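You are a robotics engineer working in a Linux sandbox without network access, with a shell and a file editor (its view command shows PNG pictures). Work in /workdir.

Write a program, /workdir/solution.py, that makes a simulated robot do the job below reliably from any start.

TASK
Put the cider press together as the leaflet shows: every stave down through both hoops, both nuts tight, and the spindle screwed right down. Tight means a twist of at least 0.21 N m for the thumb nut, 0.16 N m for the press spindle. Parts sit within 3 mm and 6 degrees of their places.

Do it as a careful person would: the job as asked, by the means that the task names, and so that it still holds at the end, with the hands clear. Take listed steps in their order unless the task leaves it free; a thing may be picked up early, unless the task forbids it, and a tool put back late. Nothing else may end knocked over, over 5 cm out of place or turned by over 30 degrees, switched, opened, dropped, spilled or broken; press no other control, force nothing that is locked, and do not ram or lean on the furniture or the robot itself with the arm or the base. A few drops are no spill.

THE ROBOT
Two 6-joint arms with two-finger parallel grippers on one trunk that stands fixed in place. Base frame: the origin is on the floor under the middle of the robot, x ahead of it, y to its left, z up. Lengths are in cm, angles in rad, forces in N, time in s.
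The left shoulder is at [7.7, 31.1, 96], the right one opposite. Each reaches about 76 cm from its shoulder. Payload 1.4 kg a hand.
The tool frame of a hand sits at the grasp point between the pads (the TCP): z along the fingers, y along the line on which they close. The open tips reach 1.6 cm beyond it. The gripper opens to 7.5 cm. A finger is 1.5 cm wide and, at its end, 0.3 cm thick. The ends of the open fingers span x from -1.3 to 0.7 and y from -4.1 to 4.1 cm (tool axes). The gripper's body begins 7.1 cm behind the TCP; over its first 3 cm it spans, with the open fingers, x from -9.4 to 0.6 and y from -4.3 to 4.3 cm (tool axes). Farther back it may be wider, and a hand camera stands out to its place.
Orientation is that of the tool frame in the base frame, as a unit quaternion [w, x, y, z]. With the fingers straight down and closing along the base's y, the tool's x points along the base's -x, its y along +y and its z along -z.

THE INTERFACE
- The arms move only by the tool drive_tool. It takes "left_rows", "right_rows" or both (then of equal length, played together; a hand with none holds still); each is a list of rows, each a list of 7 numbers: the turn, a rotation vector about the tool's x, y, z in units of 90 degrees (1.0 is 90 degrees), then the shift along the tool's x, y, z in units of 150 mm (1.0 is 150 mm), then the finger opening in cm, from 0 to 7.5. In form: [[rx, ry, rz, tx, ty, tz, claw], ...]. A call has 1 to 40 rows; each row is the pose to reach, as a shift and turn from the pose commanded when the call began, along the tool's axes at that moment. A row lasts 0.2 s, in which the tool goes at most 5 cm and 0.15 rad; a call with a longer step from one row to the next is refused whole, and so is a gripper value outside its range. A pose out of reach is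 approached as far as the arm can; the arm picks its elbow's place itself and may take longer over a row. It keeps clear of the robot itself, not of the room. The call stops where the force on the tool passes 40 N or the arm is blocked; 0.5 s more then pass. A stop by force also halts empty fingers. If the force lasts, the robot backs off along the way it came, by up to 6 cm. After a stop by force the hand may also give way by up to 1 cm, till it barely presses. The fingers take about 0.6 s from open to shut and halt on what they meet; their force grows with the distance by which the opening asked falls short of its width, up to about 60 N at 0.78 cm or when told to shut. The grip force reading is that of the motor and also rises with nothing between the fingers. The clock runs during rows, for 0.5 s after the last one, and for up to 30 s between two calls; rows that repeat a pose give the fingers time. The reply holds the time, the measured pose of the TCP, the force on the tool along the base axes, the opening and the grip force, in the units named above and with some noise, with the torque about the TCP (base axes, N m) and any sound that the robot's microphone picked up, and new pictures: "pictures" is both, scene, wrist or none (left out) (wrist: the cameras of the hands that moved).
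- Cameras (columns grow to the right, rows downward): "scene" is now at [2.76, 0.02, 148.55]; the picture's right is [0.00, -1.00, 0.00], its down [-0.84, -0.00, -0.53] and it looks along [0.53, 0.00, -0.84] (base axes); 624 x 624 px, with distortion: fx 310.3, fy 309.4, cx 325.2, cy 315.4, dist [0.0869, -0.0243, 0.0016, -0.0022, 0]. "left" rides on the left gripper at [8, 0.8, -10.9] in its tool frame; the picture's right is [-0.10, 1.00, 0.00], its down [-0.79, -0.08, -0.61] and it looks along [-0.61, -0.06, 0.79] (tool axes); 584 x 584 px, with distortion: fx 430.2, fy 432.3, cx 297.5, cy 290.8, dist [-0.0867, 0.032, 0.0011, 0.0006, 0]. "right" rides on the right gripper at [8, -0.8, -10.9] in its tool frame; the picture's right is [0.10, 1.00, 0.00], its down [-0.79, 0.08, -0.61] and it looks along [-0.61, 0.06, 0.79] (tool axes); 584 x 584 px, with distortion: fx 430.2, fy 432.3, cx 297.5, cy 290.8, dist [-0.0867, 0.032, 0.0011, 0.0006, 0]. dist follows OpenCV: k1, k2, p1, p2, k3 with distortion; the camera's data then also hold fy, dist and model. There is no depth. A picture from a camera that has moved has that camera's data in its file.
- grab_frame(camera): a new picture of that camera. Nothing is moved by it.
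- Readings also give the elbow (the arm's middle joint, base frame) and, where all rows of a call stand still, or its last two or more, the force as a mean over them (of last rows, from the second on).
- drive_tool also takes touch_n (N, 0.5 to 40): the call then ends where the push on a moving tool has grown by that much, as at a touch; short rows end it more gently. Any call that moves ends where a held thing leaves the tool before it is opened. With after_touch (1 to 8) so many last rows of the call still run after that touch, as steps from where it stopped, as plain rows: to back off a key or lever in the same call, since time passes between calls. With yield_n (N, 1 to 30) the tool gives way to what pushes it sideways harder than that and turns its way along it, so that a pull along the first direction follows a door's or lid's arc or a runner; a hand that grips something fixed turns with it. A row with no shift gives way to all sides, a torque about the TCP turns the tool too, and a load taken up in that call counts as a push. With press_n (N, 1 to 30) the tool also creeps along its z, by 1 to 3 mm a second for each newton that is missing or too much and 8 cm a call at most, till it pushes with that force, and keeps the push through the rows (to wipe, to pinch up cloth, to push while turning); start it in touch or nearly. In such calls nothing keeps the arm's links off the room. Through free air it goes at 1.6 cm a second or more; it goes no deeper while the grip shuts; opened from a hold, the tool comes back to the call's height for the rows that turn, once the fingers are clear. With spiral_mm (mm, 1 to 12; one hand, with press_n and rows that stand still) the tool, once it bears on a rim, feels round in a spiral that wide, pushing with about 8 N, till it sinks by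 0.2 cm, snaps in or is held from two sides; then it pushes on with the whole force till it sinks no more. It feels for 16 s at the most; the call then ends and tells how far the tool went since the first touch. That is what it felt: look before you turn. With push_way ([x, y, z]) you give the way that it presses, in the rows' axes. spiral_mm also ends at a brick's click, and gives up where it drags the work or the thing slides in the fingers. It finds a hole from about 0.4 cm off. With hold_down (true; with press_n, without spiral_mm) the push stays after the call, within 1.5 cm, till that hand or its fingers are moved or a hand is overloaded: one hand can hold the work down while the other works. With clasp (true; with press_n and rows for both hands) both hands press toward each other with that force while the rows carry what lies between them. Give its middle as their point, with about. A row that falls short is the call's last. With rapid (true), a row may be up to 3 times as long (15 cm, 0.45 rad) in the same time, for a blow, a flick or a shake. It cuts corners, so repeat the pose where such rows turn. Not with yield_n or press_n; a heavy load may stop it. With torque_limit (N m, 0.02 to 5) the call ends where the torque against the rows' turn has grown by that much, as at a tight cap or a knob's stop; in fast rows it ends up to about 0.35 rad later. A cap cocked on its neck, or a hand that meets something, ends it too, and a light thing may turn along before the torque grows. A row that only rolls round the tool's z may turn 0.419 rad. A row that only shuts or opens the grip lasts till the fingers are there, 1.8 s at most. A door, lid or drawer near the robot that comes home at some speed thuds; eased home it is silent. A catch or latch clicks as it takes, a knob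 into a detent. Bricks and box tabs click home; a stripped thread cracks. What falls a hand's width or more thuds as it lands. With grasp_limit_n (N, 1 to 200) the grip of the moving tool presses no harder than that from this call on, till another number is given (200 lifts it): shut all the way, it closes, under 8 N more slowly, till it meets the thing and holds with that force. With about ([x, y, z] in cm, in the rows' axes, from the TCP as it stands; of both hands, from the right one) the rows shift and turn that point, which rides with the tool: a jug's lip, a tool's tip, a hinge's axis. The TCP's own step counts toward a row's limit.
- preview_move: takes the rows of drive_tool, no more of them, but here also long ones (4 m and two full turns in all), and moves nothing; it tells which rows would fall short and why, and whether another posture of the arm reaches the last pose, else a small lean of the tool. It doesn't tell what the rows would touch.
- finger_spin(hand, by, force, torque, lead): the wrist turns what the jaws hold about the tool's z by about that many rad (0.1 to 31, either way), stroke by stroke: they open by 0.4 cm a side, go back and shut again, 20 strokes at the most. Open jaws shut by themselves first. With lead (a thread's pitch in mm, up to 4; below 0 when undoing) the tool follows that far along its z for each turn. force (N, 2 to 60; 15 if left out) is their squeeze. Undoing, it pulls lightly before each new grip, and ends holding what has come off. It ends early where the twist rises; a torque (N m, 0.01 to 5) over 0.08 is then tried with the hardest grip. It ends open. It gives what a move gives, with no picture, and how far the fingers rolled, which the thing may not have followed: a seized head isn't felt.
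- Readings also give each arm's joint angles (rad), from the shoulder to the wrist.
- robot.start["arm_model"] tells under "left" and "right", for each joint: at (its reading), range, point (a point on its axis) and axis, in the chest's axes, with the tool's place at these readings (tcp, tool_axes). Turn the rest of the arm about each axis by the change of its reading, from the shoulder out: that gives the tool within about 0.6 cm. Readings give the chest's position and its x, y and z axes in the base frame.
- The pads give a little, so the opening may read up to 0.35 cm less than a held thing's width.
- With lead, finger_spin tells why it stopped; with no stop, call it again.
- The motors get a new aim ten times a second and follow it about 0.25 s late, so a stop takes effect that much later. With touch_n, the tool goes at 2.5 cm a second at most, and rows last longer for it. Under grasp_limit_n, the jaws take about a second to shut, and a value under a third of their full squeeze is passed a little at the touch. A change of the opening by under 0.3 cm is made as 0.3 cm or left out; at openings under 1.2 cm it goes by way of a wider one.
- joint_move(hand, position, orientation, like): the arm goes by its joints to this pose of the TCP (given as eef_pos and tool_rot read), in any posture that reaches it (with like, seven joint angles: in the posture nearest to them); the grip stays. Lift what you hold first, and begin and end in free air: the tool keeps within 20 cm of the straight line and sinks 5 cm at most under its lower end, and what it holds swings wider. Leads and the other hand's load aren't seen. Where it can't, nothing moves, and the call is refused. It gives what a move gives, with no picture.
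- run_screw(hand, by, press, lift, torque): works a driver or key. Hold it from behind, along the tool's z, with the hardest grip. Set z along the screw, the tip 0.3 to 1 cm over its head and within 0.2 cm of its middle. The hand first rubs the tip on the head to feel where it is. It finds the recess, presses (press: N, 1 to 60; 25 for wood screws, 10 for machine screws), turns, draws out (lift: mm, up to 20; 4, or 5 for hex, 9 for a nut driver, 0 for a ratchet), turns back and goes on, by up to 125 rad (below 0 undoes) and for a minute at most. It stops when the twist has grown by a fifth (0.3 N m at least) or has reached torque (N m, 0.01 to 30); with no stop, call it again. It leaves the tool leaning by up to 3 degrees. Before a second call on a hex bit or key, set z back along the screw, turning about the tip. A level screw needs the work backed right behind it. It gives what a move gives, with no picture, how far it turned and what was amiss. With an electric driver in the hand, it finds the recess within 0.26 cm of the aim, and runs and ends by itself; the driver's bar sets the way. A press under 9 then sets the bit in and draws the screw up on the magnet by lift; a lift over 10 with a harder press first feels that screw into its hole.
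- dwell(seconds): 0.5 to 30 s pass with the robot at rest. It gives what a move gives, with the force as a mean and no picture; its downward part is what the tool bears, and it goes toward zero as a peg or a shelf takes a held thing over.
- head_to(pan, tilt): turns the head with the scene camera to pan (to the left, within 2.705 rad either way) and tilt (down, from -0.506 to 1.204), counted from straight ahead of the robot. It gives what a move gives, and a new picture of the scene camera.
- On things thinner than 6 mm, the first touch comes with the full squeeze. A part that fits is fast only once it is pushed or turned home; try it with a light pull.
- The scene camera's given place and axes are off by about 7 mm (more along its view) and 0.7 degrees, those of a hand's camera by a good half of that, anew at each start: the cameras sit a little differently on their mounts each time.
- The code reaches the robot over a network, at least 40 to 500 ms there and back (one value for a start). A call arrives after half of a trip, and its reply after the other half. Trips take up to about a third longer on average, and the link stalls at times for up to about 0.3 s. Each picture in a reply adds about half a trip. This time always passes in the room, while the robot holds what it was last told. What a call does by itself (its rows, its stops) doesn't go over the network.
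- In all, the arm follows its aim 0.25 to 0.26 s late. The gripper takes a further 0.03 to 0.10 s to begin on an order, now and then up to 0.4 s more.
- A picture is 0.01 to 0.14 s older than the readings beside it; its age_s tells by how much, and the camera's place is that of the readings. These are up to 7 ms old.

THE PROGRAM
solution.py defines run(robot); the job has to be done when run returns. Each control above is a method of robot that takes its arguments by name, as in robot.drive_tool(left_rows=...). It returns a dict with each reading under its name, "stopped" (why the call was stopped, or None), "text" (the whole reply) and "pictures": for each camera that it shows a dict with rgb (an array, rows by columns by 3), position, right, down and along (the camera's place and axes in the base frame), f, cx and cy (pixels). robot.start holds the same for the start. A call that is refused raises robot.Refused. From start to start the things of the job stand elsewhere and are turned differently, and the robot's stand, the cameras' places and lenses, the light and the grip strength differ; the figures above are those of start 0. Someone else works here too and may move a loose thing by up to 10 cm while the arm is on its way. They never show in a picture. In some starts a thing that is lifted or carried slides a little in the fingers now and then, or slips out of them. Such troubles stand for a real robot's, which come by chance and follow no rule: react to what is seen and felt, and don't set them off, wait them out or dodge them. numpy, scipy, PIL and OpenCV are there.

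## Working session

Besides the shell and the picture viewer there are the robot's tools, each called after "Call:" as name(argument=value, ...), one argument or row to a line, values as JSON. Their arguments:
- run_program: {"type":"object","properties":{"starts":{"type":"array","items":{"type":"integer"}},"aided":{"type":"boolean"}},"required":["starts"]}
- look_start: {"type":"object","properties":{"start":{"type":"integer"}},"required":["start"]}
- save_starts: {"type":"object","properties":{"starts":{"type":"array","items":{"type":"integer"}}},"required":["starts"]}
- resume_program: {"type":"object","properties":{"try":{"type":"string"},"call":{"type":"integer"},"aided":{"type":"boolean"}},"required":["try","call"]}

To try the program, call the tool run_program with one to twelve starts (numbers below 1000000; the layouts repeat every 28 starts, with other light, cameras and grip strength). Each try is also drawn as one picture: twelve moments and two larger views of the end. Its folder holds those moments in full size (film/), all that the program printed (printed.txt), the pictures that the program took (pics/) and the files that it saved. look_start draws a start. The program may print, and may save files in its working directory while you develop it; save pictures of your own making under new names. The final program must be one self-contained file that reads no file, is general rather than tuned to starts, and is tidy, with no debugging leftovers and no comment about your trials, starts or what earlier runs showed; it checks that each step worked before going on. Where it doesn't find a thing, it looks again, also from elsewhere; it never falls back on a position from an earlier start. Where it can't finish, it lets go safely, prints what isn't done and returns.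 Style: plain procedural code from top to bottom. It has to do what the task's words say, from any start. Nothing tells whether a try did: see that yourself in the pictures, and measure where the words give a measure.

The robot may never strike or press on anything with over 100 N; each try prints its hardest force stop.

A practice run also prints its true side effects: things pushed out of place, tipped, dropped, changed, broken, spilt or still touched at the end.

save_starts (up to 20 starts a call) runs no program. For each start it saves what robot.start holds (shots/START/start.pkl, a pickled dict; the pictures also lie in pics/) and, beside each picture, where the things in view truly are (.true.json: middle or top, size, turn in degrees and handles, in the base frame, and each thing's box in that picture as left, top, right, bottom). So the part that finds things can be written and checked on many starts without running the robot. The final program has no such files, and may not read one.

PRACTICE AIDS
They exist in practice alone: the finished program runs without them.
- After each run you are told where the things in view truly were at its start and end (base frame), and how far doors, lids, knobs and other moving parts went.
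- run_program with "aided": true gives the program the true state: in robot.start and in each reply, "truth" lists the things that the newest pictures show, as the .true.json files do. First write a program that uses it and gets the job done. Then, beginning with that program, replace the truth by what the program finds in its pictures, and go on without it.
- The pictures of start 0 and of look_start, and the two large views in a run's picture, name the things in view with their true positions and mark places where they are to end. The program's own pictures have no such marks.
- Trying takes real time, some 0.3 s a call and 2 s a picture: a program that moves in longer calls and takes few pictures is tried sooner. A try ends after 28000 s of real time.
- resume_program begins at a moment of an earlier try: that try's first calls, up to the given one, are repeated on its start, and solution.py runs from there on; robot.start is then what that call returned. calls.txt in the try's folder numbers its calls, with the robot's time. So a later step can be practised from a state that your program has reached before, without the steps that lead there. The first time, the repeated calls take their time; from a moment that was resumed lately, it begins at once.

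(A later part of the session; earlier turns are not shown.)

```bash
cd /workdir && cat p/03_edges.py p/04_belief.py
```

```text
# ---------------------------------------------------------------- fitting solids to the edges in pictures

def camera(name, picture):
    rgb = picture['rgb'].astype(np.float32)
    planes = np.dstack([rgb.mean(2), rgb[..., 0] - rgb[..., 1], rgb[..., 2] - rgb[..., 1]])
    u, _, v = np.linalg.svd(np.array([picture['right'], picture['down'], picture['along']]).T)
    return dict(name=name, rgb=rgb, planes=cv2.GaussianBlur(planes, (0, 0), .7), size=np.array(rgb.shape[1::-1]),
                f=np.array([picture['f'], picture.get('fy', picture['f'])]), c=np.array([picture['cx'], picture['cy']]),
                dist=picture.get('dist', np.zeros(5)), given=pose(u @ v, picture['position']))


def to_pixel(cam, xy):
    k1, k2, p1, p2, k3 = cam['dist']
    x, y = xy[..., 0], xy[..., 1]
    r = np.minimum(x * x + y * y, 3)
    g = 1 + r * (k1 + r * (k2 + r * k3))
    bent = [x * g + 2 * p1 * x * y + p2 * (r + 2 * x * x), y * g + p1 * (r + 2 * y * y) + 2 * p2 * x * y]
    return np.stack(bent, -1) * cam['f'] + cam['c']


def flat(T, points):
    """Points as seen by an ideal camera of focal length 1 at T."""
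    P = (points - T[:3, 3]) @ T[:3, :3]
    return P[..., :2] / np.maximum(P[..., 2:], 1e-3)


def stage(T, bodies):
    """All solids of the bodies [(model, pose)] in the frame of a camera at T."""
    points, planes, owner = [], [], []
    for k, (m, B) in enumerate(bodies):
        D = inv(T) @ B
        n = m['planes'][:, :3] @ D[:3, :3].T
        points.append(carried(D, m['points']))
        planes.append(np.c_[n, m['planes'][:, 3] - n @ D[:3, 3]])
        owner += [k] * len(m['paint'])
    npoints, nplanes, paint = (np.concatenate([m[key] for m, _ in bodies]) for key in ('npoints', 'nplanes', 'paint'))
    P, at = np.vstack(points), np.cumsum(npoints) - npoints
    xy = P[:, :2] / np.maximum(P[:, 2:], 1e-2)
    low, high = np.minimum.reduceat(xy, at), np.maximum.reduceat(xy, at)
    low[np.maximum.reduceat(P[:, 2], at) < .5] = 1e9
    return dict(points=points, planes=np.vstack(planes), nplanes=nplanes, first=np.cumsum(nplanes) - nplanes,
                low=low, high=high, paint=paint, owner=np.array(owner))


def cast(st, xy):
    """Depth, solid (-1: none) and face normal that the rays through xy meet first."""
    depth, which, normal = np.full(len(xy), 1e4), np.full(len(xy), -1), np.zeros((len(xy), 3))
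    x, y = xy[:, :1], xy[:, 1:]
    ray, solid = np.nonzero((x > st['low'][:, 0]) & (x < st['high'][:, 0]) & (y > st['low'][:, 1]) & (y < st['high'][:, 1]))
    if len(ray):
        n = st['nplanes'][solid]
        at = np.cumsum(n) - n
        index = np.arange(n.sum()) + np.repeat(st['first'][solid] - at, n)
        way, plane = xy[np.repeat(ray, n)], st['planes'][index]
        slope = plane[:, 0] * way[:, 0] + plane[:, 1] * way[:, 1] + plane[:, 2]
        t = -plane[:, 3] / np.where(slope == 0, 1e-12, slope)
        entries = np.where(slope < 0, t, -1e9)
        enter, leave = np.maximum.reduceat(entries, at), np.minimum.reduceat(np.where(slope < 0, 1e9, t), at)
        face = np.maximum.reduceat(np.where(entries == np.repeat(enter, n), index, 0), at)
        hit = np.flatnonzero((enter < leave) & (enter > .5))
        hit = hit[np.argsort(-enter[hit])]
        depth[ray[hit]], which[ray[hit]], normal[ray[hit]] = enter[hit], solid[hit], st['planes'][face[hit], :3]
    return depth, which, normal


def outline(cam, T, bodies, count, gap):
    """Points, gap pixels apart, on the visible edges of the first count bodies."""
    st, f, found = stage(T, bodies), cam['f'][0], []
    for k, (m, B) in enumerate(bodies[:count]):
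        A, E = st['points'][k][m['ends'].T]
        front = np.einsum('ekj,ej->ek', m['normals'], (inv(B) @ T)[:3, 3] - m['points'][m['ends'][:, 0]]) > 0
        sharp = np.einsum('ej,ej->e', m['normals'][:, 0], m['normals'][:, 1]) < .85
        e = np.flatnonzero(((front[:, 0] != front[:, 1]) | (front[:, 0] & sharp)) & (A[:, 2] > 2) & (E[:, 2] > 2))
        n = np.minimum(norm(A[e, :2] / A[e, 2:] - E[e, :2] / E[e, 2:]) * f / gap + (e * .618) % 1, 150).astype(int)
        along = (np.arange(n.sum()) - np.repeat(np.cumsum(n) - n, n) + .5) / np.repeat(n, n)
        e = np.repeat(e, n)
        found.append((A[e] + along[:, None] * (E[e] - A[e]), E[e] - A[e], np.full(len(e), k)))
    P, way, body = (np.concatenate(a) for a in zip(*found))
    uv = to_pixel(cam, P[:, :2] / P[:, 2:])
    P, way, body, uv = (a[((uv > 4) & (uv < cam['size'] - 5)).all(1)] for a in (P, way, body, uv))
    xy = P[:, :2] / P[:, 2:]
    tangent = unit(way[:, :2] - xy * way[:, 2:])
    n = tangent[:, ::-1] * [-1, 1]
    depth, which, normal = (np.array(np.split(a, 2)) for a in cast(st, np.vstack([xy - n * .9 / f, xy + n * .9 / f])))
    paint = np.where(which >= 0, st['paint'][which], GREEN)
    tol = .12 + P[:, 2] * 4 / f
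    own = (which >= 0) & (st['owner'][which] == body) & (depth < P[:, 2] + 4 * tol)
    shows = ((normal[0] * normal[1]).sum(1) < .88) | (np.abs(depth[0] - depth[1]) > 2.5 * tol) | (paint[0] != paint[1])
    keep = (depth.min(0) > P[:, 2] - tol) & own.any(0) & shows
    gain = norm(to_pixel(cam, xy + n / f) - uv) * f / P[:, 2]
    out = dict(point=carried(T, P), uv=uv, n=unit(to_pixel(cam, xy + tangent / f) - uv)[:, ::-1] * [-1, 1], body=body,
               paint=paint.T, slope=np.c_[n, -(n * xy).sum(1)] * gain[:, None] @ T[:3, :3].T)
    return {key: value[keep] for key, value in out.items()}


def edge_peaks(cam, edge, reach):
    """Across each outline point, pixel by pixel: how much like the expected edge a peak there is, and its exact offset."""
    t = np.arange(-reach - 2, reach + 3.)
    across = edge['uv'][:, None] + t[:, None] * edge['n'][:, None]
    aside = edge['n'][:, None, ::-1] * [1, -1]
    taps = [cv2.remap(cam['planes'], (across + k * aside).astype(np.float32), None, cv2.INTER_LINEAR,
                      borderMode=cv2.BORDER_REPLICATE) for k in (-1.5, 0, 1.5)]
    line, weight = sum(taps) / 3, np.array([1, 1.3, .8], np.float32)
    step = (line[:, 2:] - line[:, :-2]) / 2 * weight
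    size, lengthwise = norm(step), norm((taps[2] - taps[0])[:, 1:-1] / 3 * weight)
    a, b = PAINT[edge['paint'].T]
    most, least = np.maximum(a[:, 3], b[:, 3]), np.minimum(a[:, 3], b[:, 3])
    trust = np.c_[np.minimum(most, 2 * least + .2 * (most == 1)), np.ones((len(a), 2))]
    want, step = (b - a)[:, :3] * trust * weight, step * trust[:, None]
    agree = np.einsum('itk,ik->it', step, unit(want)) / np.sqrt(norm(step) ** 2 + 1)
    sure = np.clip(norm(want) / 80, 0, 1)[:, None]
    strength = size / (cv2.blur(line[..., 0], (9, 1))[:, 1:-1] + 60) * 210
    score = strength / (strength + 7) * np.clip(1 - sure * (.9 - agree), 0, 1)
    score = score * size ** 2 / (size ** 2 + 4 * lengthwise ** 2 + 1e-6)
    left, mid, right = size[:, :-2], size[:, 1:-1], size[:, 2:]
    peak = (mid > left) & (mid >= right) & (strength[:, 1:-1] > 1.8)
    offset = t[2:-2] + np.where(peak, .5 * (left - right) / np.minimum(left - 2 * mid + right, -1e-6), 0)
    return np.where(peak, score[:, 1:-1], 0), offset


def pull_table(score, offset, sigma):
    """For each whole-pixel offset: where the best peak within about sigma is, and its worth."""
    k, n = int(np.ceil(2.5 * sigma)), score.shape[1]
    t = np.arange(n) - (n - 1) / 2
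    best, worth, target = np.zeros(score.shape), np.zeros(score.shape), np.tile(t, (len(score), 1))
    score, offset = (np.pad(a, ((0, 0), (k, k))) for a in (score, offset))
    for j in range(2 * k + 1):
        s, o = score[:, j:j + n], offset[:, j:j + n]
        value = s * np.exp(-.5 * ((o - t) / sigma) ** 2)
        better = value > best
        best, worth, target = np.where(better, value, best), np.where(better, s, worth), np.where(better, o, target)
    return target, worth


def pulls(table, shift, sigma):
    """How far and how strongly the picture pulls at outline points that have been shifted."""
    target, worth = table
    n = target.shape[1]
    i = np.clip(np.rint(shift + (n - 1) / 2).astype(int), 0, n - 1) + np.arange(len(target)) * n
    rest = target.ravel()[i] - shift
    return rest, worth.ravel()[i] * np.exp(-.5 * (rest / sigma) ** 2)


def lever(edge, about):
    return np.c_[edge['slope'], np.cross(edge['point'] - about, edge['slope'])]


def match(cams, bodies, rest, L):
    """Moves cameras and bodies till the bodies' edges fit the pictures.

    Their twists (cameras first) are L @ u, for u of unit variance; rest(cam, T) gives all else that may hide them.
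    Returns u, what the pictures tell about u, and for each body its number of outline points and their mean worth.
    """
    u, spread, count = np.zeros(L.shape[1]), 1., len(bodies)
    for sweep in range(4):
        d = (L @ u).reshape(-1, 6)
        placed = [(m, twisted(T, d[len(cams) + k])) for k, (m, T) in enumerate(bodies)]
        origins, edges, rows = np.array([T[:3, 3] for _, T in placed]), [], []
        for i, cam in enumerate(cams):
            T = twisted(cam['T'], d[i])
            edge = outline(cam, T, placed + rest(cam, T), count, cam['f'][0] / (60 if sweep == 0 else 90))
            J = np.zeros((len(edge['uv']), len(d), 6))
            J[:, i] = -lever(edge, T[:3, 3])
            J[np.arange(len(J)), len(cams) + edge['body']] = lever(edge, origins[edge['body']])
            edges.append(edge)
            rows.append(J.reshape(-1, d.size) @ L)
        J, body = np.vstack(rows), np.concatenate([edge['body'] for edge in edges])
        if len(J) < 6:
            return u, np.zeros((len(u), len(u))), np.zeros(count), np.zeros(count)
        wide = spread * max(np.percentile(norm(J[body == k]), 80) for k in np.unique(body))
        search = sweep < 2 and wide > 1
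        reach = int(np.clip(2.5 * wide + 4, 5, 70)) if search else 5
        peaks = [edge_peaks(cam, edge, reach) for cam, edge in zip(cams, edges) if len(edge['uv'])]
        score, offset = (np.vstack(a) for a in zip(*peaks))
        tries = int(np.clip(12 * wide, 30, 200)) if search else 0
        U = np.vstack([0 * u, RANDOM.normal(size=(tries, len(u))) * spread * RANDOM.uniform(.3, 1.2, (tries, 1))])
        for sigma in [s for s in (8, 4) if search and s < 1.2 * wide] + [2] * (sweep < 3) + [1]:
            table, noise = pull_table(score, offset, sigma), (2. * sigma) ** 2
            if len(U) > 1:
                gain = np.linalg.inv(.4 * J.T @ J / noise + np.eye(len(u)))
                for _ in range(6):
                    r, w = pulls(table, U @ J.T, sigma)
                    U = U + ((w * r) @ J / noise - u - U) @ gain
                worth = pulls(table, U @ J.T, sigma)[1].sum(1) / 4 - norm(u + U) ** 2 / 2
                U = U[np.argsort(-worth)[:max(len(U) // 2, 8) if sigma > 1 else 1]]
            for _ in range(5 * (len(U) == 1)):
                r, w = pulls(table, J @ U[0], sigma)
                U = U + np.linalg.solve((J.T * w) @ J / noise + np.eye(len(u)), J.T @ (w * r) / noise - u - U[0])
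        u, spread = u + U[0], min(1., max(.2, 3 / max(wide, 1e-6)))
    w = pulls(table, J @ U[0], 1)[1]
    trace_match(cams, edges, w, J @ U[0])
    points = np.bincount(body, minlength=count)
    return u, (J.T * w) @ J / 4, points, np.bincount(body, w, count) / np.maximum(points, 1)


# ---------------------------------------------------------------- what is believed about arms, cameras and things

# An arm's errors: of its base, its joints' zeros, their give under weight, the load, the tool, and a rest that wanders.
BASE, ZEROS, GIVE, LOAD, TOOL, WANDER = np.split(np.arange(29), [6, 12, 16, 17, 23])
AT = {'left': np.arange(29), 'right': 29 + np.arange(29), 'scene': 58 + np.arange(6)}
STATE = np.zeros(64)
COV = np.zeros((64 + 6 * 24,) * 2)
THINGS = []
PIVOT = pose(p=[45, 0, 80])
WANDERS = np.repeat([.06, .002], 3)
MOUNT = {hand: pose(turn(EY, -.6595) @ turn(UP, np.pi / 2), [8, .8 * SIDE[hand], -11]) for hand in HANDS}
for _hand in HANDS:
    MOUNT[_hand][:3, :3] = turn(UP, .0977 * SIDE[_hand]) @ MOUNT[_hand][:3, :3]


def spread(shift, angle, lift=None, lean=None):
    """Covariance of a twist; lift and lean, where given, hold for the height and for turns about level axes."""
    lift, lean = shift if lift is None else lift, angle if lean is None else lean
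    return np.diag([shift, shift, lift, lean, lean, angle]) ** 2


def begin(robot):
    NOW.update(robot=robot, command={}, opening={}, calm={}, reading={}, walls=[], table=None, green=False, tint={})
    THINGS.clear()
    COV[:], STATE[:] = 0, 0
    bases = np.r_[AT['left'][BASE], AT['right'][BASE]]
    COV[np.ix_(bases, bases)] = np.kron(np.ones((2, 2)), spread(.6, .009))
    COV[np.ix_(AT['scene'], AT['scene'])] = spread(.7, .012)
    for hand in HANDS:
        STATE[AT[hand][GIVE]] = .001, .0095, .0145, .0145
        COV[AT[hand], AT[hand]] += np.r_[[.25] * 3, [.004] * 3, [.015] * 3, .045, .045, .06, .002, .004, .007, .01, 0,
                                         [.08] * 3, [.004] * 3, WANDERS] ** 2
    take_readings(robot.start)
    for hand in HANDS:
        NOW['command'][hand], NOW['opening'][hand], NOW['calm'][hand] = NOW['reading'][hand], 7.5, 0


def take_readings(reply):
    NOW['reply'] = reply
    for hand in HANDS:
        T = pose(Rotation.from_quat(np.roll(reply[hand + '_tool_rot'], -1)).as_matrix(), reply[hand + '_eef_pos'])
        way = twist_to(NOW['reading'].get(hand, T), T)
        fade(hand, np.exp(-norm(way[:3]) / 12 - norm(way[3:]) / .8))
        NOW['reading'][hand] = T


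def fade(hand, share):
    """Keeps only a share of what is known about an arm's wandering error."""
    at = AT[hand][WANDER]
    STATE[at] *= share
    COV[at] *= share
    COV[:, at] *= share
    COV[at, at] += (1 - share ** 2) * WANDERS ** 2


def width(hand):
    return NOW['reply'][hand + '_gripper_width']


def droop(hand, q, x):
    return x[ZEROS] + np.insert(x[GIVE] * weight_torques(hand, q, x[LOAD][0]), [0, 4], 0, -1)


def tool(hand, x=None):
    """Where the tool truly is."""
    x = STATE[AT[hand]] if x is None else x
    q = inverse(hand, NOW['reading'][hand])
    T = twisted(PIVOT, x[BASE]) @ inv(PIVOT) @ forward(hand, q + droop(hand, q, x)) @ twisted(np.eye(4), x[TOOL])
    return twisted(T, x[WANDER])


def angles_for(hand, T):
    """The joint readings at which the tool truly is at T."""
    x = STATE[AT[hand]]
    bare = inverse(hand, PIVOT @ inv(twisted(PIVOT, x[BASE])) @ twisted(T, -x[WANDER]) @ inv(twisted(np.eye(4), x[TOOL])))
    return bare - droop(hand, bare - droop(hand, bare, x), x)


def ease(hand, T):
    return slack(angles_for(hand, T))


def tool_slopes(hand, point):
    """How the twist, about point, of what rides on a tool depends on the state."""
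    x, H = STATE[AT[hand]], np.zeros((6, len(COV)))
    T = tool(hand)
    H[:, AT[hand]] = twist_at(T[:3, 3], point) @ np.transpose([twist_to(T, tool(hand, x + e)) for e in 1e-4 * np.eye(len(x))]) / 1e-4
    return H


def new_thing(kind, T=np.eye(4), on=None):
    THINGS.append(dict(kind=kind, at=len(STATE) + 6 * len(THINGS) + np.arange(6), T=T, on=on, hand=None, seat=None, lost=True,
                       checked=False))
    return THINGS[-1]


def settle_thing(thing, T, cov, on=None):
    """Believes a thing to be at T, forgetting all else about it; one that is on another shares that one's errors."""
    at = thing['at']
    COV[at], COV[:, at] = 0, 0
    if on:
        M = twist_at(on['T'][:3, 3], T[:3, 3])
        COV[at] = M @ COV[on['at']]
        COV[:, at] = COV[:, on['at']] @ M.T
    COV[np.ix_(at, at)] += cov
    thing.update(T=T, on=on, hand=None, lost=False)


def of_kind(kind):
    return [thing for thing in THINGS if thing['kind'] == kind]


def with_riders(thing):
    return [thing] + [rider for other in THINGS if other['on'] is thing for rider in with_riders(other)]


def held(hand):
    return next((thing for thing in THINGS if thing['hand'] == hand), None)


def where(thing):
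    return tool(thing['hand']) @ thing['T'] if thing['hand'] else thing['T']


def doubt(thing, cov):
    """Allows for a thing having moved, together with all that is on it."""
    M = np.zeros((len(COV), 6))
    for other in with_riders(thing):
        M[other['at']] = twist_at(thing['T'][:3, 3], other['T'][:3, 3])
    COV[:] += M @ cov @ M.T


def thing_slopes(thing):
    hand = thing['hand']
    H = tool_slopes(hand, where(thing)[:3, 3]) if hand else np.zeros((6, len(COV)))
    H[:, thing['at']] = both(tool(hand)[:3, :3]) if hand else np.eye(6)
    if thing['kind'] in ROUND:
        axis = where(thing)[:3, 2]
        H[3:] -= np.outer(axis, axis) @ H[3:]
    return H


def camera_pose(cam):
    if cam['name'] == 'scene':
        return cam['given'] @ twisted(np.eye(4), STATE[AT['scene']])
    return tool(cam['name']) @ MOUNT[cam['name']]


def camera_slopes(cam):
    if cam['name'] != 'scene':
        return tool_slopes(cam['name'], cam['T'][:3, 3])
    H = np.zeros((6, len(COV)))
    H[:, AT['scene']] = both(cam['T'][:3, :3])
    return H


def snap(name):
    cam = camera(name, NOW['robot'].grab_frame(camera=name)['pictures'][name])
    cam['T'] = camera_pose(cam)
    return cam


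def hand_bodies(hand, T):
    jaws = {s: T @ pose(p=s * EY * width(hand) / 2) for s in (-1, 1)}
    return [(part[s], jaws[s]) for part in (FINGER, KNUCKLE) for s in (-1, 1)] + [(PALM[hand], T)]


def arm_bodies(hand):
    T = tool(hand)
    points, wrist, _ = chain(hand, inverse(hand, T))
    ways = unit(np.diff(points[:3], axis=0))
    links = [pose(np.c_[np.cross(wrist[:, 1], way), wrist[:, 1], way], start) for start, way in zip(points, ways)]
    return hand_bodies(hand, T) + [(MODEL['wrist'], pose(wrist, points[3]))] + [(MODEL['link'], link) for link in links]


def bodies_of(things):
    return [(MODEL[thing['kind']], where(thing)) for thing in things]


def others_than(group):
    return [thing for thing in THINGS if not thing['lost'] and not any(thing is member for member in group)]


def see(cams, group, least=.3, judges=1):
    """Fits a group of things to fresh pictures and, if the first few of them fit well enough, believes the result.

    Each thing's 'points' and 'worth' then tell how much of its outline showed and how well that fitted.
    """
    for cam in cams:
        cam['T'] = camera_pose(cam)
    H = np.vstack([camera_slopes(cam) for cam in cams] + [thing_slopes(thing) for thing in group])
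    blur = np.tile([.015, .015, .015, .0008, .0008, .0008], len(cams) + len(group))
    values, vectors = np.linalg.eigh(H @ COV @ H.T + np.diag(blur ** 2))
    still, arms = bodies_of(others_than(group)), {hand: arm_bodies(hand) for hand in HANDS}

    def rest(cam, T):
        if cam['name'] == 'scene':
            return still + arms['left'] + arms['right']
        return still + arms[OTHER[cam['name']]] + hand_bodies(cam['name'], T @ inv(MOUNT[cam['name']]))[:5]

    u, told, points, worth = match(cams, bodies_of(group), rest, vectors * np.sqrt(values))
    for thing, n, w in zip(group, points, worth):
        thing.update(points=n, worth=w)
    trace_see(cams, group, points, worth, u)
    if points[:judges].sum() < 10 or np.average(worth[:judges], weights=points[:judges]) < least:
        return False
    K = COV @ H.T @ (vectors / np.sqrt(values))
    change = K @ u
    COV[:] -= K @ (np.eye(len(u)) - np.linalg.inv(np.eye(len(u)) + told)) @ K.T
    COV[:] = (COV + COV.T) / 2
    STATE[:] += change[:len(STATE)]
    for thing in THINGS:
        thing['T'] = twisted(thing['T'], change[thing['at']])
    trace_belief(group)
    return True


def fit_mount(cams, start):
    """Finds how a hand's camera sits on its mount, from the open fingers in its pictures."""
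    hand = cams[0]['name']
    bodies = hand_bodies(hand, np.eye(4))
    L = np.vstack([np.sqrt(spread(.35, .004))] * len(cams) + [np.zeros((12, 6))])
    u = match([dict(cam, T=start) for cam in cams], bodies[:2], lambda cam, T: bodies[2:], L)[0]
    MOUNT[hand] = twisted(start, L[:6] @ u)
```

```bash
cd /workdir && cat p/05_moves.py p/06_find.py
```

```text
# ---------------------------------------------------------------- keeping clear

def standing(skip=()):
    """All that stands about, as [(prisms, pose)]."""
    things = [(BULK[thing['kind']], thing['T']) for thing in others_than(skip) if not thing['hand']]
    return things + NOW['walls'] + [(BULK['trunk'], np.eye(4))]


def obstacles(skip=()):
    return prism_set(standing(skip))


def prism_set(placed):
    prisms = np.vstack([p for p, _ in placed])
    frames = np.array([T @ pose(p=[x, y, (bottom + top) / 2]) for p, T in placed for x, y, bottom, top in p[:, :4]])
    half = np.c_[prisms[:, 4:6] + prisms[:, 6:7], (prisms[:, 3] - prisms[:, 2]) / 2]
    return dict(prisms=prisms, frames=frames, half=half, extent=(np.abs(frames[:, :3, :3]) @ half[..., None])[..., 0])


def gaps(points, radii, room, far=3.):
    """The gap between balls and the nearest prism of room, counted up to far."""
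    P, r = points.reshape(-1, 3), np.broadcast_to(radii, points.shape[:-1]).ravel()
    gap = np.full(len(P), far)
    for prism, frame, half, extent in zip(room['prisms'], room['frames'], room['half'], room['extent']):
        near = np.flatnonzero(P[:, 2] - r < frame[2, 3] + extent[2] + far)
        near = near[(np.abs(P[near, :2] - frame[:2, 3]) < extent[:2] + far + r[near, None]).all(1)]
        if len(near):
            local = np.abs((P[near] - frame[:3, 3]) @ frame[:3, :3])
            out = local[:, :2] - prism[4:6]
            side = norm(np.maximum(out, 0)) + np.minimum(out.max(1), 0) - prism[6]
            out = np.c_[np.maximum(side, -side - prism[7]), local[:, 2] - half[2]]
            gap[near] = np.minimum(gap[near], norm(np.maximum(out, 0)) + np.minimum(out.max(1), 0) - r[near])
    return gap.reshape(points.shape[:-1])


def arm_balls(hand, T, opening):
    """Balls that fill hand, wrist and forearm with the tool at the poses T."""
    balls = BALLS[hand]
    points, wrist, _ = chain(hand, inverse(hand, T))
    own = balls[:, :3] + np.multiply.outer(opening, balls[:, 4:] * EY / 2)
    joint = carried(pose(wrist, points[..., 3, :]), [[-6.3, 0, 0], [-3.5, 0, -6], [0, 0, -7.4]])
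    forearm = points[..., 2:3, :] + (points[..., 1:2, :] - points[..., 2:3, :]) * np.linspace(.2, 1, 5)[:, None]
    return np.concatenate([carried(T, own), joint, forearm], -2), np.r_[balls[:, 3], 4, 3.3, 4, [4.2] * 5]


def clearance(hand, T, opening, room, cargo=None, partner=None):
    """The least gap that the arm, and points that it carries, keep with the tool at the poses T."""
    points, radii = arm_balls(hand, T, opening)
    if cargo is not None:
        points, radii = np.concatenate([points, carried(T, cargo)], -2), np.r_[radii, np.zeros(len(cargo))]
    gap = np.minimum(gaps(points, radii, room), points[..., 2] - radii - TABLE).min(-1)
    if partner is not None:
        theirs, sizes = partner
        coarse = (radii > .9) | (np.arange(len(radii)) % 4 == 0)
        points, radii = points[..., coarse, :], radii[coarse]
        apart = norm(points)[..., None] ** 2 + norm(theirs) ** 2 - 2 * points @ theirs.T
        gap = np.minimum(gap, (np.sqrt(np.maximum(apart, 0)) - radii[:, None] - sizes).min((-1, -2)) - 2)
    return gap


def cargo_of(hand):
    thing = held(hand)
    return carried(thing['T'], SKIN[thing['kind']]) if thing else None


def as_partner(hand, poses=None):
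    """Balls that fill an arm where it is, or at each of some poses."""
    poses = tool(hand)[None] if poses is None else poses
    points, radii = arm_balls(hand, poses, width(hand))
    coarse = (radii > .9) | (np.arange(len(radii)) % 4 == 0)
    points, radii = points[:, coarse].reshape(-1, 3), np.tile(radii[coarse], len(poses))
    if held(hand):
        cargo = carried(poses, cargo_of(hand)).reshape(-1, 3)
        points, radii = np.vstack([points, cargo]), np.r_[radii, np.zeros(len(cargo))]
    return points, radii


def route(hand, goal, opening):
    """Tool poses between which the arm gets to goal by its joints without touching anything, or None."""
    start, room, cargo, partner = tool(hand), obstacles(), cargo_of(hand), as_partner(OTHER[hand])
    ends = np.array([start, goal])
    near_ends = np.minimum(clearance(hand, ends, opening, room, cargo, partner), 1.5) - .15
    vias = [raised(backed(T, back), up) for T in ends for back, up in ((0, 3), (0, 7), (0, 12), (0, 17), (5, 0), (5, 5), (10, 4), (7, 11))]
    middle = inverse(hand, ends)[:, 0]
    for count in (12, 60):
        towards = RANDOM.uniform(middle.min() - .3, middle.max() + .3, count)
        places = SHOULDER[hand] + turn(UP, towards)[:, :, 0] * RANDOM.uniform(26, 56, (count, 1)) + UP * RANDOM.uniform(2, 20, (count, 1))
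        extra = pose(leaning(towards + RANDOM.normal(0, .5, count), RANDOM.uniform(.5, 1.3, count)), places)
        nodes = np.concatenate([np.array(vias), extra])
        nodes = nodes[ease(hand, nodes) > .03]
        nodes = np.concatenate([ends, nodes[clearance(hand, nodes, opening, room, cargo, partner) > 1.5]])
        q = inverse(hand, nodes)
        cost = norm((q[:, None] - q) * [45, 35, 30, 22, 22, 22]) + 4
        free = set()
        while True:
            before = dijkstra(cost, indices=0, return_predecessors=True)[1]
            if before[1] < 0:
                break
            path = [1]
            while path[0]:
                path.insert(0, before[path[0]])
            for a, b in zip(path, path[1:]):
                if (a, b) not in free:
                    T = forward(hand, np.linspace(q[a], q[b], int(cost[a, b] / 1.5)))
                    away = norm(T[:, None, :3, 3] - ends[:, :3, 3])
                    if (clearance(hand, T, opening, room, cargo, partner) < np.minimum((near_ends + .2 * away).min(1), 1.5)).any():
                        cost[a, b] = cost[b, a] = 0
                        break
                    free.add((a, b))
            else:
                return nodes[path]
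    return None


# ---------------------------------------------------------------- moving

def paced(at, step, angle=.13):
    """Poses at(0..1), a row apart, that start and end gently."""
    for n in range(1, 400):
        speed = np.minimum(np.minimum(np.arange(n), np.arange(n)[::-1]) + 1, 3)
        T = at(np.r_[0, np.cumsum(speed) / speed.sum()])
        turns = norm(rotvec(T[1:, :3, :3] @ np.swapaxes(T[:-1, :3, :3], 1, 2)))
        if norm(np.diff(T[:, :3, 3], axis=0)).max() <= step and turns.max() <= angle:
            return list(T[1:])


def straight(A, B, step=1.5):
    return paced(lambda s: twisted(A, np.outer(s, twist_to(A, B))), step)


def rows_for(hand, commands, opening):
    D = inv(NOW['command'][hand]) @ commands
    return np.c_[rotvec(D[:, :3, :3]) / (np.pi / 2), D[:, :3, 3] / 15, np.full(len(D), opening)].tolist()


def play(commands, free=True, **options):
    """Plays commanded poses {hand: poses}. Returns why the robot stopped on the way, if it did."""
    for k in range(0, max(len(T) for T in commands.values()), 40):
        rows = {hand + '_rows': rows_for(hand, T[k:k + 40], NOW['opening'][hand]) for hand, T in commands.items()}
        reply = NOW['robot'].drive_tool(**rows, **options)
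        take_readings(reply)
        stopped = reply['stopped'] or next((key for key in reply if 'out of reach' in key), None)
        for hand, T in commands.items():
            last = T[k:k + 40][-1]
            NOW['calm'][hand] = 0 if stopped else NOW['calm'][hand] + free
            trust = 1 if stopped else free * max(1 / (NOW['calm'][hand] + 1), .12)
            NOW['command'][hand] = twisted(last, trust * twist_to(last, NOW['reading'][hand]))
        trace_play(commands, reply, stopped, options)
        if stopped:
            return stopped
    return None


def commands_for(hand, poses):
    """The commands that truly bring the tool to poses; they leave the present command in small steps."""
    T = np.concatenate([NOW['command'][hand][None], forward(hand, angles_for(hand, np.array(poses)))])
    return np.array([row for A, B in zip(T, T[1:]) for row in paced(lambda s: twisted(A, np.outer(s, twist_to(A, B))), 4.8, .147)])


def aimed(hand):
    """Where the tool would truly be if it were just where it was told to go."""
    return tool(hand) @ inv(NOW['reading'][hand]) @ NOW['command'][hand]


def glide(hand, goal, step=1.5, **options):
    """Moves the tool in a straight line."""
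    return play({hand: commands_for(hand, straight(aimed(hand), goal, step) + [goal])}, **options)


def set_jaws(hand, opening, **options):
    NOW['opening'][hand] = opening
    return play({hand: np.array([NOW['command'][hand]] * 4)}, free=False, **options)


def park_poses(hand):
    towards, out, high = grid(SIDE[hand] * np.array([.95, .6, .2, -.3]), [30, 25], [6, 12])
    return pose(leaning(towards, .45), SHOULDER[hand] + turn(UP, towards)[:, :, 0] * out[:, None] + UP * high[:, None])


def make_way(hand, partner):
    """Parks an arm if it is near balls that the other one is going to fill."""
    room, opening = obstacles(), width(hand)
    if clearance(hand, tool(hand), opening, room, partner=partner) >= min(clearance(hand, tool(hand), opening, room), 1.5):
        return
    poses = park_poses(hand)
    poses = poses[(ease(hand, poses) > .05) & (clearance(hand, poses, opening, room, partner=partner) > 1.5)]
    if not any(travel(hand, T, ask=False) for T in poses):
        raise RuntimeError('the arms are in each other\'s way')


def travel(hand, goal, opening=None, then=(), ask=True):
    """Takes the tool to goal round all obstacles, with room for the poses that it will then take. Tells whether it got there."""
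    opening = NOW['opening'][hand] if opening is None else opening
    widest = width(hand) if held(hand) else max(opening, width(hand))
    if ask:
        make_way(OTHER[hand], as_partner(hand, np.array([goal, *then])))
    path = route(hand, goal, widest)
    if path is None and ask and travel(OTHER[hand], park_poses(OTHER[hand])[0], ask=False):
        path = route(hand, goal, widest)
    if path is None:
        return False
    q = inverse(hand, path)
    poses = [T for a, b in zip(q, q[1:]) for T in paced(lambda s: forward(hand, a + np.outer(s, b - a)), 3.5 if held(hand) else 4.4)]
    NOW['opening'][hand] = opening
    return not play({hand: commands_for(hand, poses + [goal])})


# ---------------------------------------------------------------- finding things by their colours

# For each paint, the ranges of log green, log red / green and log blue / green, taken against the table.
SHADES = np.array([[[-.36, .2], [-.1, .06], [-.06, .05]], [[-2, .3], [.55, 2], [-.3, .4]], [[-1, .35], [.17, .55], [-.4, -.02]],
                   [[-4, -.42], [-.1, .2], [-.08, .35]], [[-.9, .45], [.02, .22], [.07, .3]], [[-.8, .4], [-.05, .36], [-1.3, -.08]],
                   [[-1.3, -.2], [.2, .48], [-.25, .02]], [[-4, -.6], [-.1, 2], [-2, .4]], [[.02, 1], [.03, .3], [.05, .35]]])
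ZOOM = 260.
CELLS = np.array([[x, y, TABLE] for y in np.arange(-130, 130.) for x in np.arange(-40, 140.)]).reshape(260, 180, 3)
# The ways in which things can rest: turns from upright.
RESTS = dict(stave=[0 * EX, 1.57 * EX, 1.57 * EY], sleeve=[0 * EX, 1.57 * EX], nut=[0 * EX, np.pi * EX, 1.57 * EX],
             plunger=[0 * EX, 1.864 * EX], spindle=[1.28 * EX, np.pi * EX], beam=[0 * EX, 1.57 * EX, 2.8 * EX], hoop=[0 * EX, np.pi * EX])


def add_colours(cam):
    """Adds an undistorted picture of how much each pixel looks like each paint."""
    cam['T'] = camera_pose(cam)
    if 'looks' in cam:
        return
    cam['mid'] = int(ZOOM * cam['size'][0] / cam['f'][0] / 1.9)
    axis = np.arange(-cam['mid'], cam['mid'] + 1) / ZOOM
    uv = to_pixel(cam, np.stack(np.meshgrid(axis, axis), -1)).astype(np.float32)
    r, g, b = cv2.split(np.log(cv2.remap(cv2.GaussianBlur(cam['rgb'], (0, 0), cam['f'][0] / 450), uv, None, cv2.INTER_LINEAR) + 5))
    shade = np.dstack([g, r - g, b - g])
    table = (g > 4.4) & (shade[..., 1:] < -.05).all(2)
    if table.sum() > 1500 or cam['name'] not in NOW['tint']:
        NOW['tint'][cam['name']] = np.median(shade[table], 0) if table.any() else np.array([5.2, -.12, -.17])
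    shade -= NOW['tint'][cam['name']]
    table = (table & (np.abs(shade) < [.5, .08, .08]).all(2)).astype(np.float32)[..., None]
    shade -= cv2.blur(shade * table, (45, 45)) / (cv2.blur(table, (45, 45))[..., None] + .02)
    cam['looks'] = np.array([np.clip(.5 + np.minimum(shade - low, high - shade) / [.2, .05, .05], 0, 1).prod(2)
                             for low, high in SHADES.transpose(0, 2, 1)], np.float32)
    cam['looks'][BRASS] = np.maximum(cam['looks'][BRASS], .6 * cam['looks'][WHITE])
    cam['beyond'] = g < 1.7


def pixels(cam, points):
    """Row and column of points in the undistorted picture."""
    xy = np.clip(np.rint(flat(cam['T'], points) * ZOOM + cam['mid']), 0, 2 * cam['mid']).astype(int)
    return xy[..., 1], xy[..., 0]


def drawn(cam, bodies, grow=0):
    """For each paint, the pixels of the undistorted picture that solids of that paint cover."""
    masks = np.zeros(cam['looks'].shape, np.uint8)
    for m, T in bodies:
        for corners, paint in zip(m['corners'], m['paint']):
            xy = np.clip(flat(cam['T'], carried(T, corners)), -20, 20)
            if (np.abs(xy) < 20).all(1).sum() > 2:
                xy -= unit(xy - xy.mean(0)) * .6 / ZOOM
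                cv2.fillConvexPoly(masks[paint], cv2.convexHull(((xy * ZOOM + cam['mid']) * 8).astype(np.int32)), 1, cv2.LINE_8, 3)
    return np.array([cv2.dilate(mask, np.ones((2 * grow + 1,) * 2)) for mask in masks]) if grow else masks


def blind(cam):
    """The pixels of the undistorted picture that lie outside the real one or show the robot."""
    if cam['name'] == 'scene':
        robot = arm_bodies('left') + arm_bodies('right') + [(MODEL['trunk'], np.eye(4))]
    else:
        robot = hand_bodies(cam['name'], cam['T'] @ inv(MOUNT[cam['name']])) + arm_bodies(OTHER[cam['name']])
    return cam['beyond'] | drawn(cam, robot, 6).any(0)


def map_table(cam):
    """Adds what a picture shows of the table to its outline, and walls off what lies beside and behind it."""
    add_colours(cam)
    at = pixels(cam, CELLS)
    NOW['green'] = np.where(blind(cam)[at], NOW['green'], cam['looks'][GREEN][at] > .6)
    _, labels, stats, _ = cv2.connectedComponentsWithStats(cv2.erode(NOW['green'].astype(np.uint8), np.ones((3, 3))))
    top = (labels > 0) & (stats[labels, 4] > 300)
    if top.any():
        centre, size, angle = cv2.minAreaRect(CELLS[top][:, :2].astype(np.float32))
        towards = np.radians(angle + 90 * (size[0] > size[1]))
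        towards += np.pi * (np.cos(towards - heading(np.array(centre))) < 0)
        deep, wide = np.sort(size) / 2
        NOW['table'] = pose(turn(UP, towards), [*centre, TABLE]), np.array([deep, wide])
        walls = [(deep + 15, 0, 10, 150), (0, wide + 15, 150, 10), (0, -wide - 15, 150, 10)]
        NOW['walls'] = [(np.array([[x, y, -TABLE, 100, a, b, 0, 99] for x, y, a, b in walls]), NOW['table'][0])]


def inland(points):
    """How far points are inside the table's edges."""
    T, half = NOW['table']
    return (half - np.abs((points - T[:3, 3]) @ T[:3, :2])).min(-1)


def evidence(cam):
    """For each paint and pixel: up to 1 if it looks like that paint and no known thing accounts for it, and -1 if it is table."""
    T, half = NOW['table']
    top = carried(T, np.transpose(grid(*(np.linspace(-h, h, 30) for h in half - 1), [0])))
    region = np.zeros(cam['beyond'].shape, np.uint8)
    cv2.fillConvexPoly(region, cv2.convexHull(np.transpose(pixels(cam, top)[::-1]).astype(np.int32)), 1)
    known = drawn(cam, bodies_of(others_than([])), 2)
    known[BROWN] = known[WOOD] = known[BROWN] | known[WOOD]
    looks, green = cam['looks'], cam['looks'][GREEN]
    explained = np.maximum((looks * known).max(0), .4 * known.any(0))
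    signs = np.maximum(np.maximum(looks, .3 * (1 - green)) - explained, 0) - green * (1 - explained)
    signs[:WHITE, region == 0] = 0
    signs[np.arange(len(signs)) != BLACK] *= 1 - known[WHITE]
    return signs * ~blind(cam)


def likeness(cam, signs, bodies):
    """How well bodies account for the evidence, without leaving more of their colours around them."""
    masks = drawn(cam, bodies)
    masks[[GREEN, HOLE]] = 0
    inside = masks.any(0)
    around = (cv2.dilate(inside.astype(np.uint8), np.ones((9, 9))) > cv2.dilate(inside.astype(np.uint8), np.ones((3, 3))))
    if not around.any():
        return 0.
    main = masks.sum((1, 2)).argmax()
    return np.where(masks[:, inside], signs[:, inside], -1).max(0).mean() - np.maximum(signs[main][around], 0).mean()


def floor_under(points):
    """The height of what a loose part would rest on at some points."""
    height = np.full(len(points), TABLE)
    for thing in others_than([]):
        if thing['kind'] in ('pan', 'rack'):
            _, _, _, top, a, b = BULK[thing['kind']][0, :6]
            height[(np.abs(carried(inv(thing['T']), points)[:, :2]) < [a, b]).all(1)] = TABLE + top
    return height


def resting(kind, way, middles, yaws):
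    """Poses of a thing that rests in one way on some points."""
    corners = MODEL[kind]['points'] @ rot(way).T
    base = (corners.min(0) + corners.max(0)) / 2 * [1, 1, 0] + corners[:, 2].min() * UP
    return pose(turn(UP, yaws), middles) @ pose(rot(way), -base)


def guesses(cam, signs, kind, bodies, ways):
    """The likeliest poses of a thing, which with all that is on it is made up of bodies."""
    solids = [(carried(T, corners), paint, area) for m, T in bodies for corners, paint, area in zip(m['corners'], m['paint'], m['areas'])]
    share = np.array([area * (paint not in (GREEN, HOLE)) for _, paint, area in solids])
    drawn_from = [solids[i] for i in np.searchsorted(np.cumsum(share) / share.sum(), np.arange(.005, 1, .01))]
    inner = np.array([RANDOM.dirichlet([1, 1, 1]) @ RANDOM.permutation(corners)[:3] for corners, _, _ in drawn_from])
    paints = np.array([paint for _, paint, _ in drawn_from])
    T, half = NOW['table']
    spots = carried(T, np.transpose(grid(*(np.arange(-h, h, .7) for h in half), [0])))
    spots = spots[norm(spots[:, None, :2] - [SHOULDER[hand][:2] for hand in HANDS]).min(1) < 90 + 20 * (kind == 'leaflet')]
    spots[:, 2] = floor_under(spots) if kind in MASS else TABLE
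    found = []
    for way in ways:
        near = spots[np.maximum(signs[paints, *pixels(cam, carried(resting(kind, way, spots, 0.), inner))], 0).mean(1) > .08]
        yaws = [0.] if kind in ROUND and abs(rot(way)[2, 2]) > .9 else np.radians(np.arange(0, 360, 10))
        poses = np.array([resting(kind, way, near, yaw) for yaw in yaws])
        score = np.zeros(poses.shape[:2])
        for i, some in enumerate(poses):
            rows, columns = pixels(cam, carried(some, inner))
            area = rows.var(1) * columns.var(1) - ((rows * columns).mean(1) - rows.mean(1) * columns.mean(1)) ** 2
            score[i] = signs[paints, rows, columns].mean(1) * (np.abs(area) ** .25 * norm(near - cam['T'][:3, 3])) ** .7
        for _ in range(10 * (len(near) > 0)):
            i, j = np.unravel_index(score.argmax(), score.shape)
            found.append((score[i, j], poses[i, j]))
            score[np.ix_(np.abs(wrapped(np.subtract(yaws, yaws[i]))) < .6, norm(near - near[j]) < 3)] = -1
    found.sort(key=lambda item: -item[0])
    return [T for score, T in found[:12] if score > .5 * found[0][0]]


def spot(thing, cam, any_way=False):
    """Searches a picture for a lost thing with all that is on it, and tells whether it was found."""
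    kind, group = thing['kind'], with_riders(thing)
    add_colours(cam)
    signs, own = evidence(cam), [(MODEL[other['kind']], inv(thing['T']) @ other['T']) for other in group]
    starts = [(T, None) for T in guesses(cam, signs, kind, own, RESTS.get(kind, [0 * EX])[:None if any_way else 1])]
    starts += [(raised(block['T'], .55), block) for block in of_kind('block') if kind == 'spindle' and not block['lost']]
    rest, best = bodies_of(others_than([])), (.55, None, None)
    for start, on in starts:
        bodies = [(m, start @ T) for m, T in own]
        L = np.vstack([np.zeros((6, 6))] + [twist_at(start[:3, 3], T[:3, 3]) @ np.sqrt(spread(.6, .08, .1, .01)) for _, T in bodies])
        u, _, points, worth = match([cam], bodies, lambda cam, T: rest, L)
        T = twisted(start, L[6:12] @ u)
        like, edges = likeness(cam, signs, [(m, T @ D) for m, D in own]), points @ worth / max(points.sum(), 1)
        trace_spot(kind, T, like, edges)
        if min(like, edges) > .2 and like + edges > best[0]:
            best = like + edges, T, on
    _, T, on = best
    if T is not None:
        for other, (_, D) in zip(group, own):
            if other is thing:
                settle_thing(thing, T, spread(.06, .01) if on else spread(1.5, .05, .1 * any_way, .03 * any_way), on)
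            else:
                settle_thing(other, T @ D, spread(.06, .01, .02), other['on'])
        see([cam], group + others_than(group), 0.)
    return T is not None


def lose(thing):
    for other in with_riders(thing):
        other['lost'] = True
    thing.update(on=None, seat=None)


def lost_things():
    return [thing for thing in THINGS if thing['lost'] and not thing['on']]


def review(cam, any_way=True):
    """Checks what is believed against a picture, and searches it for what is lost."""
    known = [thing for thing in others_than([]) if not thing['hand']]
    fitted = known and see([cam], known, .25, len(known))
    if fitted and cam['name'] != 'scene':
        for thing in known:
            if thing['points'] >= 30 and thing['worth'] < .2 and not thing['lost'] and not (thing['on'] and thing['kind'] != 'spindle'):
                trace('refuted', thing['kind'], thing['worth'], thing['points'])
                lose(thing)
            thing['checked'] |= thing['points'] >= 20 and thing['worth'] > .3
    for thing in lost_things():
        if spot(thing, cam, any_way):
            thing['checked'] = cam['name'] != 'scene'
```

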